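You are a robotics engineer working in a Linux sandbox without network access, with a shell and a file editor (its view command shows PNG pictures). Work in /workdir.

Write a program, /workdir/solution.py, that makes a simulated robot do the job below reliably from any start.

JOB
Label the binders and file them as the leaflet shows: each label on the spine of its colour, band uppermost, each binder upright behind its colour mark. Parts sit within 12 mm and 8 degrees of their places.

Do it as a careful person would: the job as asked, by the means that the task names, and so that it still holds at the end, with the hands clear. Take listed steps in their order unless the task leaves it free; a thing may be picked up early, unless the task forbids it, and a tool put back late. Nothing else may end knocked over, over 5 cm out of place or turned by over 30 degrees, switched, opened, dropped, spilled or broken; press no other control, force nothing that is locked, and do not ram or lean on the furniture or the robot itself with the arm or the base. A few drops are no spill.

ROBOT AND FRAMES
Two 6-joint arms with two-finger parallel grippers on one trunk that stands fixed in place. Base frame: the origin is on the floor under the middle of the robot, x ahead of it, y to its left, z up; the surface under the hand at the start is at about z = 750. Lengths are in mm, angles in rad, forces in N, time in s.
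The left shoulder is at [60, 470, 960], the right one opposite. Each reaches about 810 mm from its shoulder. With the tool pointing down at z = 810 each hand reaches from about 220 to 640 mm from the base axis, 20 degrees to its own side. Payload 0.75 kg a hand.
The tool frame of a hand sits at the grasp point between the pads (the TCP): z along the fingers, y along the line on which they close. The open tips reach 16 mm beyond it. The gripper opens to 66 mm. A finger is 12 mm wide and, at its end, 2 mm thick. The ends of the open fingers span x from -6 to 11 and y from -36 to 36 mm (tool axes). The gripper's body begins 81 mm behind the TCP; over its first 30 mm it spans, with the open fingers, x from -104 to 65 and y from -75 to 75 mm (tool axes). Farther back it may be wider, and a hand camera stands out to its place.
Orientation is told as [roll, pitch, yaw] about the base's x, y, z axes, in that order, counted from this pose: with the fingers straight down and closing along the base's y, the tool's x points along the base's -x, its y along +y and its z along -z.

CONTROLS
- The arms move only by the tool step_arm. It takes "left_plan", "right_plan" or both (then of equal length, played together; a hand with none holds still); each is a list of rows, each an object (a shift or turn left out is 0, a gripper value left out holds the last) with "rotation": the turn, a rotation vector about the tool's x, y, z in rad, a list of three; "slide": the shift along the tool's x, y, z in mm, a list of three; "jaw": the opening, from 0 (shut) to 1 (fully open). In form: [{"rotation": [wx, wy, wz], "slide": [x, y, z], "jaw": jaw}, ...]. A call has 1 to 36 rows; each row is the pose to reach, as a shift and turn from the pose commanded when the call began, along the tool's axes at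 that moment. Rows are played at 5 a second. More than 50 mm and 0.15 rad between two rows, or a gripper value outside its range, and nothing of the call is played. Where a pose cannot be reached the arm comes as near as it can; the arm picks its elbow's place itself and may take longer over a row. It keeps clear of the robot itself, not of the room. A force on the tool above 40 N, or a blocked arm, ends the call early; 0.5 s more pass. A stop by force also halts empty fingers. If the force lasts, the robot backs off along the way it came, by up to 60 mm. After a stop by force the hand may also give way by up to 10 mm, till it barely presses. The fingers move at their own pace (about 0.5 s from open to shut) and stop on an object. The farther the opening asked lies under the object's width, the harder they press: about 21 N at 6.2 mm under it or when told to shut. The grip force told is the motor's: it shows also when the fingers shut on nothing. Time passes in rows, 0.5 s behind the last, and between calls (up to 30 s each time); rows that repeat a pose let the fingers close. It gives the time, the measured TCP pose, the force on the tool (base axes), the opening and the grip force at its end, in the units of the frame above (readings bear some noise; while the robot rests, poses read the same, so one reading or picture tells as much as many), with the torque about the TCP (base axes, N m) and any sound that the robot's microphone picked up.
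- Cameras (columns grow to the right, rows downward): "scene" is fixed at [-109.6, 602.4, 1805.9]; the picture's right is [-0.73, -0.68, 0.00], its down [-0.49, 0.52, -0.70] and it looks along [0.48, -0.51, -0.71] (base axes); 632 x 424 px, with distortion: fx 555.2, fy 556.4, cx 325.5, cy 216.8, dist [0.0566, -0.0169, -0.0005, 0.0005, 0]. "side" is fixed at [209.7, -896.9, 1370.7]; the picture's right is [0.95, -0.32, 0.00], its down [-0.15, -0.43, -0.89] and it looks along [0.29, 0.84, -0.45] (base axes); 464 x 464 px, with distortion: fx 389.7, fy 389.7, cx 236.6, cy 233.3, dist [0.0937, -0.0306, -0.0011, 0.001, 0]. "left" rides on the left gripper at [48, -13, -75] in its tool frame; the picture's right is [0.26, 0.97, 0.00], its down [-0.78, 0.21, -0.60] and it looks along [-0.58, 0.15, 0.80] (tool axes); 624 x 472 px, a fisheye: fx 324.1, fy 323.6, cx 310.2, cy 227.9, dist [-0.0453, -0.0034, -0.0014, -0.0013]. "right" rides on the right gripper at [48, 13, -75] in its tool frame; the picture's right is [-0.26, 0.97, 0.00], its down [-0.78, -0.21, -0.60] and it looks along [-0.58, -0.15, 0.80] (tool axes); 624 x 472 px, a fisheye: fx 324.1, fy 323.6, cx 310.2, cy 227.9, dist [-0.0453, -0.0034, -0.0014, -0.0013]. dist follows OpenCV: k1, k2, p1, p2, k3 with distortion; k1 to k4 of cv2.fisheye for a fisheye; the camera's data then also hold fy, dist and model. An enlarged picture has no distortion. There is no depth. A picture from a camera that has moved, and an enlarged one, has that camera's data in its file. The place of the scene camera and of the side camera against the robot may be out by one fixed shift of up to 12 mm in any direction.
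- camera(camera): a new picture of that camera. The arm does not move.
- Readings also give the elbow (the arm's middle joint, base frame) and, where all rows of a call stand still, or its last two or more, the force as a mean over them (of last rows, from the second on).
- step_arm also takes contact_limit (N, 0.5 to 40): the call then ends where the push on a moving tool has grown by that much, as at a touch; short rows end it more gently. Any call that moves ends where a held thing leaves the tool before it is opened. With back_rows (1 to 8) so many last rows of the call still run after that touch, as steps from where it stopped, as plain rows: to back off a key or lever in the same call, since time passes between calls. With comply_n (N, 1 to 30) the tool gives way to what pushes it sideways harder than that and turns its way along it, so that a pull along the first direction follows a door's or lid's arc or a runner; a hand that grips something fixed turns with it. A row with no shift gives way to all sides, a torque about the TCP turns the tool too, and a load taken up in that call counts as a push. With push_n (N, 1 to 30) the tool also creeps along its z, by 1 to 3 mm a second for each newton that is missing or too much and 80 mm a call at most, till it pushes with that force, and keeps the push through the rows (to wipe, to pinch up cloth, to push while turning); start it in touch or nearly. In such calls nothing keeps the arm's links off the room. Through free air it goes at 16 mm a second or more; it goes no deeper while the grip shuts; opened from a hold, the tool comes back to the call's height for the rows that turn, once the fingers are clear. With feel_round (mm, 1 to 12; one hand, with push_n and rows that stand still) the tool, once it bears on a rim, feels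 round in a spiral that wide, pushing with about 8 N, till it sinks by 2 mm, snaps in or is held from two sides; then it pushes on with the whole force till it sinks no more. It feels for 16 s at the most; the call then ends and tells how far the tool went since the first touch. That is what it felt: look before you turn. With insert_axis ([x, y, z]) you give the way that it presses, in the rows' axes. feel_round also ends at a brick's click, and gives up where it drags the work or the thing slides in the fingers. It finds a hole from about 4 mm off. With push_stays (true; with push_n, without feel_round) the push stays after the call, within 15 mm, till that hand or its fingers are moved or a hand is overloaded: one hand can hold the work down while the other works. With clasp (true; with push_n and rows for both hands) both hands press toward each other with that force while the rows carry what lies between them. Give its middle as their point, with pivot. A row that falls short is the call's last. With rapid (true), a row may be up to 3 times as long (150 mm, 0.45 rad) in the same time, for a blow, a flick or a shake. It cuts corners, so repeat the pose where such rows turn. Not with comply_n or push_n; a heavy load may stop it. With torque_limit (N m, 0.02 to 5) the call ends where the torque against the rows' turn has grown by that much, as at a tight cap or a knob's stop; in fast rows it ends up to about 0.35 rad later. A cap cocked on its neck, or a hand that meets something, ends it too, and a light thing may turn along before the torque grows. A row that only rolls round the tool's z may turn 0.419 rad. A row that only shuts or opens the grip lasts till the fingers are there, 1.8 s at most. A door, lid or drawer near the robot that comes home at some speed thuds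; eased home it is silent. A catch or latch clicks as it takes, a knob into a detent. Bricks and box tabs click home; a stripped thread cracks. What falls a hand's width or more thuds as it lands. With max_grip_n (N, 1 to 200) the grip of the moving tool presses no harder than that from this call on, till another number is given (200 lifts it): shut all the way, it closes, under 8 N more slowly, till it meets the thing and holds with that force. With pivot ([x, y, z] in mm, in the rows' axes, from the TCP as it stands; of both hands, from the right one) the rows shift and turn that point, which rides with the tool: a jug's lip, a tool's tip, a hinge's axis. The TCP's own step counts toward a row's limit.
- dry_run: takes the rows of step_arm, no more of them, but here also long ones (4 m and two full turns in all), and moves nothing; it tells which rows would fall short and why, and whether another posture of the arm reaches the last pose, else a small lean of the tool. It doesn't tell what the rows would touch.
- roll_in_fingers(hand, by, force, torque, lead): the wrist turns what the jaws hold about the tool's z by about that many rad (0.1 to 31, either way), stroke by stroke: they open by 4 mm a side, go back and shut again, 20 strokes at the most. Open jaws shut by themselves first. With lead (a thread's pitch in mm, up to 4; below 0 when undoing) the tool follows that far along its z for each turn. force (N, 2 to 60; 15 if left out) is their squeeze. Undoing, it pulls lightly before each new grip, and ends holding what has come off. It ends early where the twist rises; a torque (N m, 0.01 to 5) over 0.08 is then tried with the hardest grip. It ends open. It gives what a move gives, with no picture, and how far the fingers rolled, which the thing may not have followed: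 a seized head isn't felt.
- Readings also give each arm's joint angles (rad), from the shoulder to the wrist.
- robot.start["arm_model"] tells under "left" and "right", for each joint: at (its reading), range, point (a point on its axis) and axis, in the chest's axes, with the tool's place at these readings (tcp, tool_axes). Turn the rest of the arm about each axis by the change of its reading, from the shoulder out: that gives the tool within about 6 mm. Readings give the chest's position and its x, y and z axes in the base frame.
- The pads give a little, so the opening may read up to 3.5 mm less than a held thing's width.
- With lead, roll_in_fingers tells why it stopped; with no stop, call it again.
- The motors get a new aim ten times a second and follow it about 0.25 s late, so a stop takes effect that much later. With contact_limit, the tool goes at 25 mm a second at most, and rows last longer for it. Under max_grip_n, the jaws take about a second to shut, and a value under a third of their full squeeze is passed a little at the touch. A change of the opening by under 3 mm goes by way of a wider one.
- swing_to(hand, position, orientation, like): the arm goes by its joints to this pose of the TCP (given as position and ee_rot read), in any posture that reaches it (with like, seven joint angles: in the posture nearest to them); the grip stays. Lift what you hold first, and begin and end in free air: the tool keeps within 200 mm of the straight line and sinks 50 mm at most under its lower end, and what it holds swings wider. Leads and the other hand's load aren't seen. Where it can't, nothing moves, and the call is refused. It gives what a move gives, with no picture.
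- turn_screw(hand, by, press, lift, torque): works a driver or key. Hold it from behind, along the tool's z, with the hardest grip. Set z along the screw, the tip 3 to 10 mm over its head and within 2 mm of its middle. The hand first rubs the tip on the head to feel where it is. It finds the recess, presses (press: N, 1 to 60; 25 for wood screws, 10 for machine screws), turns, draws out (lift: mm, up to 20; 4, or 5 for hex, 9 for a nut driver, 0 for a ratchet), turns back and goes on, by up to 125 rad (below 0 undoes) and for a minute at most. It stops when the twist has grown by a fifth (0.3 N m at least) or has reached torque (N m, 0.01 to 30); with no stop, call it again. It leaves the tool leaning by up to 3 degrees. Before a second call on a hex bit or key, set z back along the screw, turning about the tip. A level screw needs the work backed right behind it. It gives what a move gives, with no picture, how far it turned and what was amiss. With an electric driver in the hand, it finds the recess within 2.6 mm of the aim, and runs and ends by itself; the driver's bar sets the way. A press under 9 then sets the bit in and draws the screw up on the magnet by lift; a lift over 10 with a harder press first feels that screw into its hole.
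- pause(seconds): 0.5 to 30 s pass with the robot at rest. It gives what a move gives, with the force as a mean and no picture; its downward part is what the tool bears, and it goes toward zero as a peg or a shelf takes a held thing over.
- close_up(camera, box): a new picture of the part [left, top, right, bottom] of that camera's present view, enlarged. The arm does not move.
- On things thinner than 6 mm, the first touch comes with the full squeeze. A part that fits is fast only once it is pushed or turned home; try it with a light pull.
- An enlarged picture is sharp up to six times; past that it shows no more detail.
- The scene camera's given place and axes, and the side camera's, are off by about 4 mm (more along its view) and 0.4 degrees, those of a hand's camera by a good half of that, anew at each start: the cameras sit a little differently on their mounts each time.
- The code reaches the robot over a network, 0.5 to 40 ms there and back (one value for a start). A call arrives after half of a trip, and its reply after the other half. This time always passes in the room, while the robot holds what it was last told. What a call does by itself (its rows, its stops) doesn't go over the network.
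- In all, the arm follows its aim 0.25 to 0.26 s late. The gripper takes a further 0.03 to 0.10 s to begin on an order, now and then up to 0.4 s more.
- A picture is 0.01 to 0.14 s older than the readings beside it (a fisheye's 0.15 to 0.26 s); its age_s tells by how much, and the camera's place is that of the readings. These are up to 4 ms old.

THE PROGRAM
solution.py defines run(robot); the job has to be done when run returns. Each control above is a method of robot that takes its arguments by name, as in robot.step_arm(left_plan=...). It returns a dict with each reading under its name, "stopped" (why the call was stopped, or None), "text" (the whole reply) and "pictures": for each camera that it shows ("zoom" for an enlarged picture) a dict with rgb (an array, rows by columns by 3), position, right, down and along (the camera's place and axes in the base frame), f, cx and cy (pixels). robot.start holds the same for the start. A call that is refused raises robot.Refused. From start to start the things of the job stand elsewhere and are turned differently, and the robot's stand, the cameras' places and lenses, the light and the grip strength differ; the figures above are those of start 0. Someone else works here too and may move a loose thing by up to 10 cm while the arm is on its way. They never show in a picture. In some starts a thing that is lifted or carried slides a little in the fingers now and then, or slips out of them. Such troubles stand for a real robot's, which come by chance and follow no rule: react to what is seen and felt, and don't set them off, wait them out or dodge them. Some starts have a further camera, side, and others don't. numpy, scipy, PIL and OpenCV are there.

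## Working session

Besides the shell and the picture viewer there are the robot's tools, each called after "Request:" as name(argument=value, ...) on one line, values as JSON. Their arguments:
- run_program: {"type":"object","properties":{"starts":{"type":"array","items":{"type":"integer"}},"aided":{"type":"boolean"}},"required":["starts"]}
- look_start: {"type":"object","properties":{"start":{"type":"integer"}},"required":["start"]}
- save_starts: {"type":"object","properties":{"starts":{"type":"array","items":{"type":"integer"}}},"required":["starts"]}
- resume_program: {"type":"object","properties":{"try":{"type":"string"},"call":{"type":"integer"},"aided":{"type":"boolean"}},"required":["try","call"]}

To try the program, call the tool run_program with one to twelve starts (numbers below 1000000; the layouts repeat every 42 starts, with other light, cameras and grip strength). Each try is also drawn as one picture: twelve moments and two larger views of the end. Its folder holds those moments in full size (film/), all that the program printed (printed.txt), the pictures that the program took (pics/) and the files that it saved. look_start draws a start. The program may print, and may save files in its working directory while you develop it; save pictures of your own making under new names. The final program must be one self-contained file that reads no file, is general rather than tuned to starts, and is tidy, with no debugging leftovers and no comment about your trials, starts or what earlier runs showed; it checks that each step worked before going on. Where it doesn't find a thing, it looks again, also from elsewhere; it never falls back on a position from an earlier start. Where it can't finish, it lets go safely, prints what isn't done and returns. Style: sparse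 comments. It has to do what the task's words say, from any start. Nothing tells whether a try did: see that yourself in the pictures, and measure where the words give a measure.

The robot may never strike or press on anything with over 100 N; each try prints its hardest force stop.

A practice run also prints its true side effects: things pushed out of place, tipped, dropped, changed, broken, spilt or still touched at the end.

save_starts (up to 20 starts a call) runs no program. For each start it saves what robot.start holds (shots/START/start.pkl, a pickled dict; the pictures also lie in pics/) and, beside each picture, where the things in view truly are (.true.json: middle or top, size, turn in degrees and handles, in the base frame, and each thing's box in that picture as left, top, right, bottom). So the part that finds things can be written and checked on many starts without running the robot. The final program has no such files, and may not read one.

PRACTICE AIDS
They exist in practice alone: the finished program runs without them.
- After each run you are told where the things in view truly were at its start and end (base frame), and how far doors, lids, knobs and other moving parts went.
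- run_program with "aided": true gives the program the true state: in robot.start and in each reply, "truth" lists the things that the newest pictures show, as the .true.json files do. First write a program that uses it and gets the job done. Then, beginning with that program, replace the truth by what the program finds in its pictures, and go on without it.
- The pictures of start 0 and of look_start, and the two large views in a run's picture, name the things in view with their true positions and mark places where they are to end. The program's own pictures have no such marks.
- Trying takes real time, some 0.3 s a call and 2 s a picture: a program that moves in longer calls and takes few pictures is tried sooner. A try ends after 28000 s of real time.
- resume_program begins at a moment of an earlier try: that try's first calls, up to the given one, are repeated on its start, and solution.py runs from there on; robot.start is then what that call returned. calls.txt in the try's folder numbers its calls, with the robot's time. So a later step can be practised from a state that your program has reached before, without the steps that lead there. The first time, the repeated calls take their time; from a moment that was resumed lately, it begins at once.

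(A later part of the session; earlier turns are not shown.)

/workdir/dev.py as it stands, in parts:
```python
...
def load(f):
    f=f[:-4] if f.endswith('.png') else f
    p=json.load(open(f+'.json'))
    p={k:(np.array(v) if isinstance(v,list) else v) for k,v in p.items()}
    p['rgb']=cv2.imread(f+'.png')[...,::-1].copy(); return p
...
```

Request:
run_program(starts=[237,206,218,208,233,129])

```text
start 237: the program ran to its end; ended at 1009 s after 740 calls; force stops 0; side effects: none; picture: runs/070_start237/film.png
truly, at the start (base frame, mm): binder holder middle [494.0, -303.0, 845.0], turned -68.0 degrees; red binder middle [491.0, 279.0, 842.0], turned -71.0 degrees; red spine label middle [405.0, 43.0, 810.0], turned -91.0 degrees; blue binder middle [447.0, 404.0, 842.0], turned -71.0 degrees; blue spine label middle [404.0, -65.0, 810.0], turned -91.0 degrees; yellow binder middle [519.0, 196.0, 842.0], turned -71.0 degrees; yellow spine label middle [406.0, 79.0, 810.0], turned -91.0 degrees; green binder middle [462.0, 362.0, 842.0], turned -71.0 degrees; green spine label middle [403.0, -101.0, 810.0], turned -91.0 degrees; purple binder middle [505.0, 237.0, 842.0], turned -71.0 degrees; purple spine label middle [405.0, 7.0, 810.0], turned -91.0 degrees; orange binder middle [476.0, 321.0, 842.0], turned -71.0 degrees; orange spine label middle [404.0, -29.0, 810.0], turned -91.0 degrees; label block middle [430.0, -11.0, 780.0], turned -91.0 degrees; slotted sorter middle [483.0, 300.0, 775.0], turned -71.0 degrees; leaflet middle [700.0, 36.0, 889.0], turned -89.0 degrees
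truly, at the end (base frame, mm): binder holder middle [494.0, -303.0, 845.0], turned -68.0 degrees; red binder middle [460.0, -218.0, 867.0], turned -68.0 degrees; red spine label middle [382.0, -250.0, 907.0], turned -68.0 degrees; blue binder middle [477.0, -253.0, 867.0], turned -68.0 degrees; blue spine label middle [399.0, -286.0, 904.0], turned -68.0 degrees; yellow binder middle [492.0, -284.0, 867.0], turned -68.0 degrees; yellow spine label middle [413.0, -315.0, 904.0], turned -68.0 degrees; green binder middle [503.0, -319.0, 867.0], turned -68.0 degrees; green spine label middle [425.0, -351.0, 905.0], turned -68.0 degrees; purple binder middle [518.0, -353.0, 867.0], turned -67.0 degrees; purple spine label middle [440.0, -384.0, 905.0], turned -67.0 degrees; orange binder middle [527.0, -391.0, 867.0], turned -69.0 degrees; orange spine label middle [449.0, -422.0, 905.0], turned -69.0 degrees
All six binders are labelled and filed.

start 206: the program ran to its end; ended at 1029 s after 767 calls; force stops 0; side effects: none; picture: runs/070_start206/film.png
truly, at the start (base frame, mm): binder holder middle [512.0, -327.0, 845.0], turned 96.0 degrees; red binder middle [492.0, 244.0, 842.0], turned -77.0 degrees; red spine label middle [423.0, 14.0, 810.0], turned -120.0 degrees; blue binder middle [462.0, 372.0, 842.0], turned -77.0 degrees; blue spine label middle [369.0, -79.0, 810.0], turned -120.0 degrees; yellow binder middle [512.0, 158.0, 842.0], turned -77.0 degrees; yellow spine label middle [441.0, 45.0, 810.0], turned -120.0 degrees; green binder middle [472.0, 329.0, 842.0], turned -77.0 degrees; green spine label middle [350.0, -111.0, 810.0], turned -120.0 degrees; purple binder middle [502.0, 201.0, 842.0], turned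 -77.0 degrees; purple spine label middle [405.0, -17.0, 810.0], turned -120.0 degrees; orange binder middle [482.0, 286.0, 842.0], turned -77.0 degrees; orange spine label middle [387.0, -48.0, 810.0], turned -120.0 degrees; thumb cap middle [450.0, 740.0, 758.0], turned -90.0 degrees; lower shell middle [460.0, 554.0, 760.0], turned -90.0 degrees; label block middle [418.0, -46.0, 780.0], turned -120.0 degrees
truly, at the end (base frame, mm): binder holder middle [512.0, -327.0, 845.0], turned 96.0 degrees; red binder middle [525.0, -418.0, 867.0], turned 96.0 degrees; red spine label middle [609.0, -409.0, 905.0], turned 96.0 degrees; blue binder middle [520.0, -382.0, 867.0], turned 96.0 degrees; blue spine label middle [604.0, -373.0, 905.0], turned 96.0 degrees; yellow binder middle [519.0, -344.0, 867.0], turned 96.0 degrees; yellow spine label middle [603.0, -336.0, 903.0], turned 96.0 degrees; green binder middle [512.0, -306.0, 867.0], turned 97.0 degrees; green spine label middle [596.0, -297.0, 905.0], turned 97.0 degrees; purple binder middle [511.0, -271.0, 867.0], turned 98.0 degrees; purple spine label middle [594.0, -259.0, 904.0], turned 98.0 degrees; orange binder middle [507.0, -236.0, 867.0], turned 99.0 degrees; orange spine label middle [590.0, -224.0, 904.0], turned 99.0 degrees
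All six binders are labelled and filed.

start 218: the program ran to its end; ended at 1067 s after 820 calls; force stops 0; side effects: none; picture: runs/070_start218/film.png
truly, at the start (base frame, mm): binder holder middle [637.0, -385.0, 845.0], turned -133.0 degrees; red binder middle [561.0, 257.0, 842.0], turned -91.0 degrees; red spine label middle [503.0, 63.0, 810.0], turned -114.0 degrees; blue binder middle [562.0, 389.0, 842.0], turned -91.0 degrees; blue spine label middle [458.0, -36.0, 810.0], turned -114.0 degrees; yellow binder middle [560.0, 169.0, 842.0], turned -91.0 degrees; yellow spine label middle [518.0, 96.0, 810.0], turned -114.0 degrees; green binder middle [562.0, 345.0, 842.0], turned -91.0 degrees; green spine label middle [443.0, -68.0, 810.0], turned -114.0 degrees; purple binder middle [560.0, 213.0, 842.0], turned -91.0 degrees; purple spine label middle [488.0, 30.0, 810.0], turned -114.0 degrees; orange binder middle [561.0, 301.0, 842.0], turned -91.0 degrees; orange spine label middle [473.0, -3.0, 810.0], turned -114.0 degrees; thumb cap middle [500.0, 790.0, 758.0], turned -90.0 degrees; lower shell middle [510.0, 603.0, 760.0], turned -90.0 degrees; label block middle [504.0, 3.0, 780.0], turned -114.0 degrees
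truly, at the end (base frame, mm): binder holder middle [626.0, -403.0, 845.0], turned -134.0 degrees; red binder middle [689.0, -333.0, 867.0], turned -135.0 degrees; red spine label middle [630.0, -273.0, 904.0], turned -135.0 degrees; blue binder middle [670.0, -364.0, 867.0], turned -136.0 degrees; blue spine label middle [610.0, -305.0, 904.0], turned -136.0 degrees; yellow binder middle [642.0, -390.0, 867.0], turned -134.0 degrees; yellow spine label middle [581.0, -332.0, 905.0], turned -135.0 degrees; green binder middle [614.0, -417.0, 867.0], turned -134.0 degrees; green spine label middle [555.0, -358.0, 903.0], turned -134.0 degrees; purple binder middle [593.0, -444.0, 867.0], turned -134.0 degrees; purple spine label middle [533.0, -386.0, 905.0], turned -134.0 degrees; orange binder middle [567.0, -471.0, 867.0], turned -134.0 degrees; orange spine label middle [506.0, -413.0, 903.0], turned -134.0 degrees
truly, parts that move: clip box lid turns from 0 (shut) to 150 (open) degrees: -0 at the start, -0 to -0 on the way, -0 at the end
Setback: something is in the way of the right hand
Setback: something is in the way of the right hand
All six binders are labelled and filed.

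start 208: the program ran to its end; ended at 1314 s after 962 calls; force stops 0; side effects: none; picture: runs/070_start208/film.png
truly, at the start (base frame, mm): binder holder middle [495.0, -388.0, 845.0], turned -99.0 degrees; red binder middle [522.0, 294.0, 842.0], turned -92.0 degrees; red spine label middle [526.0, 64.0, 810.0], turned -71.0 degrees; blue binder middle [525.0, 426.0, 842.0], turned -92.0 degrees; blue spine label middle [560.0, -39.0, 810.0], turned -71.0 degrees; yellow binder middle [519.0, 206.0, 842.0], turned -92.0 degrees; yellow spine label middle [514.0, 98.0, 810.0], turned -71.0 degrees; green binder middle [524.0, 382.0, 842.0], turned -92.0 degrees; green spine label middle [572.0, -73.0, 810.0], turned -71.0 degrees; purple binder middle [520.0, 250.0, 842.0], turned -92.0 degrees; purple spine label middle [537.0, 30.0, 810.0], turned -71.0 degrees; orange binder middle [523.0, 338.0, 842.0], turned -92.0 degrees; orange spine label middle [549.0, -4.0, 810.0], turned -71.0 degrees; label block middle [567.0, 21.0, 780.0], turned -71.0 degrees; slotted sorter middle [522.0, 316.0, 775.0], turned -92.0 degrees
truly, at the end (base frame, mm): binder holder middle [495.0, -388.0, 845.0], turned -99.0 degrees; red binder middle [511.0, -297.0, 867.0], turned -99.0 degrees; red spine label middle [428.0, -283.0, 906.0], turned -99.0 degrees; blue binder middle [509.0, -332.0, 867.0], turned -100.0 degrees; blue spine label middle [426.0, -317.0, 905.0], turned -100.0 degrees; yellow binder middle [498.0, -367.0, 867.0], turned -99.0 degrees; yellow spine label middle [415.0, -354.0, 906.0], turned -99.0 degrees; green binder middle [493.0, -407.0, 867.0], turned -100.0 degrees; green spine label middle [410.0, -393.0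, 905.0], turned -100.0 degrees; purple binder middle [489.0, -440.0, 867.0], turned -101.0 degrees; purple spine label middle [406.0, -424.0, 903.0], turned -101.0 degrees; orange binder middle [480.0, -475.0, 867.0], turned -100.0 degrees; orange spine label middle [169.0, -142.0, 750.0], turned -93.0 degrees
truly, parts that move: clip box lid turns from 0 (shut) to 150 (open) degrees: -0 at the start, -0 to -0 on the way, -0 at the end
Setback: the orange binder is not where it was
Setback: the orange label does not show on its spine
Not done: the orange label is not on its binder

start 233: the program ran to its end; ended at 974 s after 737 calls; force stops 0; side effects: none; picture: runs/070_start233/film.png
truly, at the start (base frame, mm): binder holder middle [526.0, -431.0, 845.0], turned -19.0 degrees; red binder middle [486.0, 211.0, 842.0], turned -68.0 degrees; red spine label middle [485.0, -100.0, 810.0], turned -88.0 degrees; blue binder middle [437.0, 334.0, 842.0], turned -68.0 degrees; blue spine label middle [489.0, -208.0, 810.0], turned -88.0 degrees; yellow binder middle [520.0, 130.0, 842.0], turned -68.0 degrees; yellow spine label middle [483.0, -64.0, 810.0], turned -88.0 degrees; green binder middle [453.0, 293.0, 842.0], turned -68.0 degrees; green spine label middle [491.0, -244.0, 810.0], turned -88.0 degrees; purple binder middle [503.0, 171.0, 842.0], turned -68.0 degrees; purple spine label middle [486.0, -136.0, 810.0], turned -88.0 degrees; orange binder middle [470.0, 252.0, 842.0], turned -68.0 degrees; orange spine label middle [488.0, -172.0, 810.0], turned -88.0 degrees; thumb cap middle [450.0, 690.0, 758.0], turned -90.0 degrees; lower shell middle [460.0, 504.0, 760.0], turned -90.0 degrees; label block middle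 [512.0, -153.0, 780.0], turned -88.0 degrees
truly, at the end (base frame, mm): binder holder middle [524.0, -421.0, 845.0], turned -23.0 degrees; red binder middle [444.0, -382.0, 867.0], turned -23.0 degrees; red spine label middle [411.0, -460.0, 907.0], turned -23.0 degrees; blue binder middle [477.0, -397.0, 867.0], turned -23.0 degrees; blue spine label middle [445.0, -475.0, 906.0], turned -23.0 degrees; yellow binder middle [510.0, -412.0, 867.0], turned -23.0 degrees; yellow spine label middle [478.0, -490.0, 903.0], turned -23.0 degrees; green binder middle [547.0, -426.0, 867.0], turned -23.0 degrees; green spine label middle [514.0, -503.0, 906.0], turned -23.0 degrees; purple binder middle [578.0, -440.0, 867.0], turned -21.0 degrees; purple spine label middle [547.0, -518.0, 902.0], turned -21.0 degrees; orange binder middle [612.0, -454.0, 867.0], turned -24.0 degrees; orange spine label middle [579.0, -532.0, 905.0], turned -24.0 degrees; lower shell middle [460.0, 504.0, 760.0], turned -90.0 degrees
truly, parts that move: clip box lid turns from 0 (shut) to 150 (open) degrees: -0 at the start, -0 to -0 on the way, -0 at the end
All six binders are labelled and filed.

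start 129: the program ran to its end; ended at 1479 s after 1007 calls; force stops 0; side effects: none; picture: runs/070_start129/film.png
truly, at the start (base frame, mm): binder holder middle [594.0, -431.0, 845.0], turned 38.0 degrees; red binder middle [460.0, 235.0, 842.0], turned -120.0 degrees; red spine label middle [522.0, -25.0, 810.0], turned -118.0 degrees; blue binder middle [526.0, 350.0, 842.0], turned -120.0 degrees; blue spine label middle [471.0, -120.0, 810.0], turned -118.0 degrees; yellow binder middle [417.0, 159.0, 842.0], turned -120.0 degrees; yellow spine label middle [539.0, 7.0, 810.0], turned -118.0 degrees; green binder middle [504.0, 312.0, 842.0], turned -120.0 degrees; green spine label middle [454.0, -151.0, 810.0], turned -118.0 degrees; purple binder middle [439.0, 197.0, 842.0], turned -120.0 degrees; purple spine label middle [505.0, -56.0, 810.0], turned -118.0 degrees; orange binder middle [482.0, 273.0, 842.0], turned -120.0 degrees; orange spine label middle [488.0, -88.0, 810.0], turned -118.0 degrees; slotted sorter middle [471.0, 254.0, 775.0], turned -120.0 degrees; label block middle [519.0, -84.0, 780.0], turned -118.0 degrees
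truly, at the end (base frame, mm): binder holder middle [577.0, -434.0, 845.0], turned 39.0 degrees; red binder middle [509.0, -491.0, 867.0], turned 40.0 degrees; red spine label middle [564.0, -555.0, 905.0], turned 40.0 degrees; blue binder middle [536.0, -470.0, 867.0], turned 42.0 degrees; blue spine label middle [593.0, -532.0, 906.0], turned 42.0 degrees; yellow binder middle [566.0, -448.0, 867.0], turned 42.0 degrees; yellow spine label middle [622.0, -510.0, 902.0], turned 42.0 degrees; green binder middle [597.0, -423.0, 867.0], turned 40.0 degrees; green spine label middle [651.0, -487.0, 904.0], turned 40.0 degrees; purple binder middle [614.0, -401.0, 867.0], turned 39.0 degrees; purple spine label middle [669.0, -465.0, 901.0], turned 39.0 degrees; orange binder middle [650.0, -373.0, 867.0], turned 40.0 degrees; orange spine label middle [704.0, -438.0, 903.0], turned 40.0 degrees; lower shell middle [466.0, 560.0, 760.0], turned -78.0 degrees
truly, parts that move: clip box lid turns from 0 (shut) to 150 (open) degrees: -0 at the start, -0 to -0 on the way, -0 at the end
Setback: something is in the way of the right hand
Setback: the red binder slipped out of the fingers
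All six binders are labelled and filed.
```

```bash
cd /workdir; python3 - <<'E'
from dev import *
d='runs/070_start208'
calls=[(int(l.split()[0]),l.split()[1]) for l in open(d+'/calls.txt') if l.split()[-1:]==['camera']]
fs=[f for f in sorted(glob.glob(d+'/pics/*.png'),key=lambda f:int(os.path.basename(f).split('_')[0])) if '/000_' not in f]
print(len(calls),len(fs))
for k,(c,f) in enumerate(zip(calls,fs)):
    if c[0]>600: print(k,c,os.path.basename(f),json.load(open(f[:-3]+'json'))['position'],end=' | ')
E
```

```text
159 159
72 (603, '818.1') 656_right.png [321.1, -458.4, 1158.7] | 73 (606, '821.3') 659_right.png [273.9, -346.4, 1099.0] | 74 (614, '830.0') 667_right.png [245.6, -393.8, 1158.7] | 75 (617, '837.4') 670_right.png [346.5, -412.3, 1139.9] | 76 (631, '850.5') 685_right.png [442.3, -429.5, 1097.0] | 77 (635, '855.9') 689_left.png [449.1, 348.6, 1011.0] | 78 (652, '877.5') 706_left.png [240.4, 5.0, 1007.7] | 79 (656, '886.5') 711_right.png [447.6, -31.0, 903.6] | 80 (667, '900.1') 722_right.png [260.7, -40.8, 1003.2] | 81 (670, '902.7') 725_right.png [245.8, -44.6, 1001.7] | 82 (679, '911.3') 734_right.png [246.3, -104.1, 1068.9] | 83 (682, '916.4') 737_right.png [359.2, -301.3, 1141.8] | 84 (685, '922.9') 740_right.png [161.9, -10.3, 1055.8] | 85 (688, '926.6') 743_right.png [490.8, -103.8, 1067.8] | 86 (691, '931.1') 746_right.png [81.4, -45.1, 996.5] | 87 (695, '941.0') 751_left.png [441.0, 45.1, 879.7] | 88 (698, '942.9') 754_left.png [460.9, 48.9, 879.8] | 89 (704, '952.9') 760_right.png [421.4, -257.3, 914.0] | 90 (707, '954.7') 763_right.png [402.3, -260.6, 913.9] | 91 (716, '969.8') 772_right.png [342.3, -234.2, 995.5] | 92 (723, '984.0') 779_right.png [361.2, -183.7, 1168.7] | 93 (726, '986.9') 783_right.png [351.2, -110.4, 1072.2] | 94 (729, '990.7')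 786_right.png [171.3, -215.6, 1068.7] | 95 (732, '996.3') 789_right.png [440.8, -325.2, 1119.6] | 96 (735, '999.9') 792_right.png [309.0, -240.5, 1082.5] | 97 (738, '1003.9') 795_right.png [332.3, -31.5, 1076.1] | 98 (741, '1007.6') 798_right.png [112.6, -105.8, 972.8] | 99 (745, '1016.3') 802_left.png [305.7, -34.7, 1041.0] | 100 (748, '1020.8') 805_left.png [91.1, -96.0, 967.8] | 101 (751, '1024.8') 808_left.png [302.7, -122.7, 1068.7] | 102 (754, '1029.2') 811_left.png [316.9, 293.4, 1251.8] | 103 (757, '1031.6') 814_left.png [316.3, 193.2, 1240.7] | 104 (760, '1034.7') 817_left.png [317.9, 414.3, 1244.5] | 105 (763, '1037.3') 820_left.png [233.5, 315.2, 1177.3] | 106 (766, '1041.3') 824_right.png [291.9, -104.8, 1165.4] | 107 (769, '1043.5') 827_right.png [285.2, -47.5, 1143.3] | 108 (772, '1046.1') 830_right.png [325.0, -155.1, 1178.3] | 109 (775, '1049.1') 833_right.png [310.2, -360.8, 1278.4] | 110 (778, '1051.3') 836_right.png [316.3, -292.3, 1265.9] | 111 (781, '1054.1') 839_right.png [335.5, -453.6, 1266.1] | 112 (784, '1056.8') 842_right.png [231.9, -360.7, 1201.4] | 113 (787, '1060.1') 845_right.png [241.0, -216.0, 1098.1] | 114 (790, '1065.7') 848_right.png [140.1, -150.0, 1100.0] | 115 (793, '1069.0') 851_right.png [218.9, -208.2, 1160.3] | 116 (796, '1076.4') 854_right.png [265.3, -441.0, 1039.2] | 117 (800, '1087.1') 858_right.png [175.8, 70.8, 1059.1] | 118 (804, '1097.8') 863_left.png [178.0, -84.6, 1137.3] | 119 (807, '1101.6') 866_left.png [426.1, 67.3, 1085.3] | 120 (810, '1105.3') 869_left.png [239.7, -153.0, 1094.5] | 121 (813, '1109.8') 872_left.png [298.8, 258.7, 1265.9] | 122 (816, '1112.2') 875_left.png [293.2, 158.6, 1256.1] | 123 (819, '1115.3') 878_left.png [298.8, 379.4, 1256.4] | 124 (822, '1118.0') 881_left.png [215.9, 284.4, 1189.1] | 125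 (826, '1123.0') 885_right.png [272.3, -136.7, 1179.8] | 126 (829, '1125.2') 888_right.png [261.7, -82.4, 1157.7] | 127 (832, '1127.9') 891_right.png [309.2, -189.9, 1192.9] | 128 (835, '1131.1') 894_right.png [299.5, -396.2, 1293.6] | 129 (838, '1133.3') 897_right.png [307.0, -324.0, 1278.7] | 130 (841, '1136.1') 900_right.png [325.8, -481.6, 1278.8] | 131 (844, '1138.7') 903_right.png [221.8, -388.9, 1216.4] | 132 (847, '1142.2') 906_right.png [284.9, -222.7, 1098.2] | 133 (850, '1147.6') 909_right.png [138.7, -150.0, 1100.2] | 134 (853, '1151.0') 912_right.png [311.2, -159.2, 1035.0] | 135 (856, '1156.8') 916_right.png [459.6, -213.8, 983.7] | 136 (859, '1165.4') 919_right.png [309.8, -306.2, 988.2] | 137 (863, '1177.7') 923_left.png [208.6, -94.6, 991.6] | 138 (866, '1181.1') 926_left.png [307.3, -75.7, 1012.8] | 139 (869, '1185.2') 929_left.png [239.7, -36.2, 979.5] | 140 (872, '1192.9') 932_left.png [290.0, 237.7, 1263.1] | 141 (875, '1195.3') 935_left.png [288.3, 140.6, 1253.1] | 142 (878, '1198.3') 938_left.png [291.7, 359.6, 1255.8] | 143 (881, '1201.0') 941_left.png [207.0, 260.9, 1189.5] | 144 (885, '1206.1') 945_right.png [266.7, -158.3, 1177.7] | 145 (888, '1208.4') 948_right.png [259.6, -100.2, 1156.6] | 146 (891, '1211.0') 951_right.png [298.2, -209.0, 1192.7] | 147 (894, '1214.2') 954_right.png [285.9, -414.6, 1292.2] | 148 (897, '1216.7') 958_right.png [297.2, -346.3, 1279.4] | 149 (900, '1219.5') 961_right.png [312.9, -504.5, 1277.6] | 150 (903, '1222.1') 964_right.png [209.5, -411.9, 1216.0] | 151 (906, '1225.6') 967_right.png [286.3, -223.1, 1099.5] | 152 (909, '1231.1') 970_right.png [139.0, -150.8, 1100.8] | 153 (912, '1240.0') 973_right.png [324.1, -300.5, 1004.9] | 154 (931, '1277.6') 992_right.png [321.5, -457.9, 1158.6] | 155 (934, '1281.0') 996_right.png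 [276.5, -346.0, 1096.6] | 156 (943, '1289.9') 1005_right.png [297.3, -395.0, 1241.2] | 157 (946, '1298.1') 1008_right.png [336.6, -442.4, 1136.3] | 158 (961, '1311.8') 1023_right.png [435.1, -457.7, 1093.8] | 
```

```bash
cd /workdir; wc -l src/* solution.py; cat runs/070_start208/printed.txt; ls runs/070_start208/pics | grep png | tail -40
```

```text
   163 src/10_base.py
   273 src/20_arm.py
   225 src/30_vision.py
   241 src/40_things.py
    71 src/45_search.py
   311 src/50_plan.py
   501 src/60_scene.py
   259 src/70_job.py
   518 src/80_steps.py
    55 src/90_dbg.py
   121 src/kin0.py
    73 src/vis0.py
  2512 solution.py
  5323 total
Setback: the orange binder is not where it was
Setback: the orange label does not show on its spine
Not done: the orange label is not on its binder
854_right.png
858_right.png
863_left.png
866_left.png
869_left.png
872_left.png
875_left.png
878_left.png
881_left.png
885_right.png
888_right.png
891_right.png
894_right.png
897_right.png
900_right.png
903_right.png
906_right.png
909_right.png
912_right.png
916_right.png
919_right.png
923_left.png
926_left.png
929_left.png
932_left.png
935_left.png
938_left.png
941_left.png
945_right.png
948_right.png
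951_right.png
954_right.png
958_right.png
961_right.png
964_right.png
967_right.png
970_right.png
973_right.png
992_right.png
996_right.png
```

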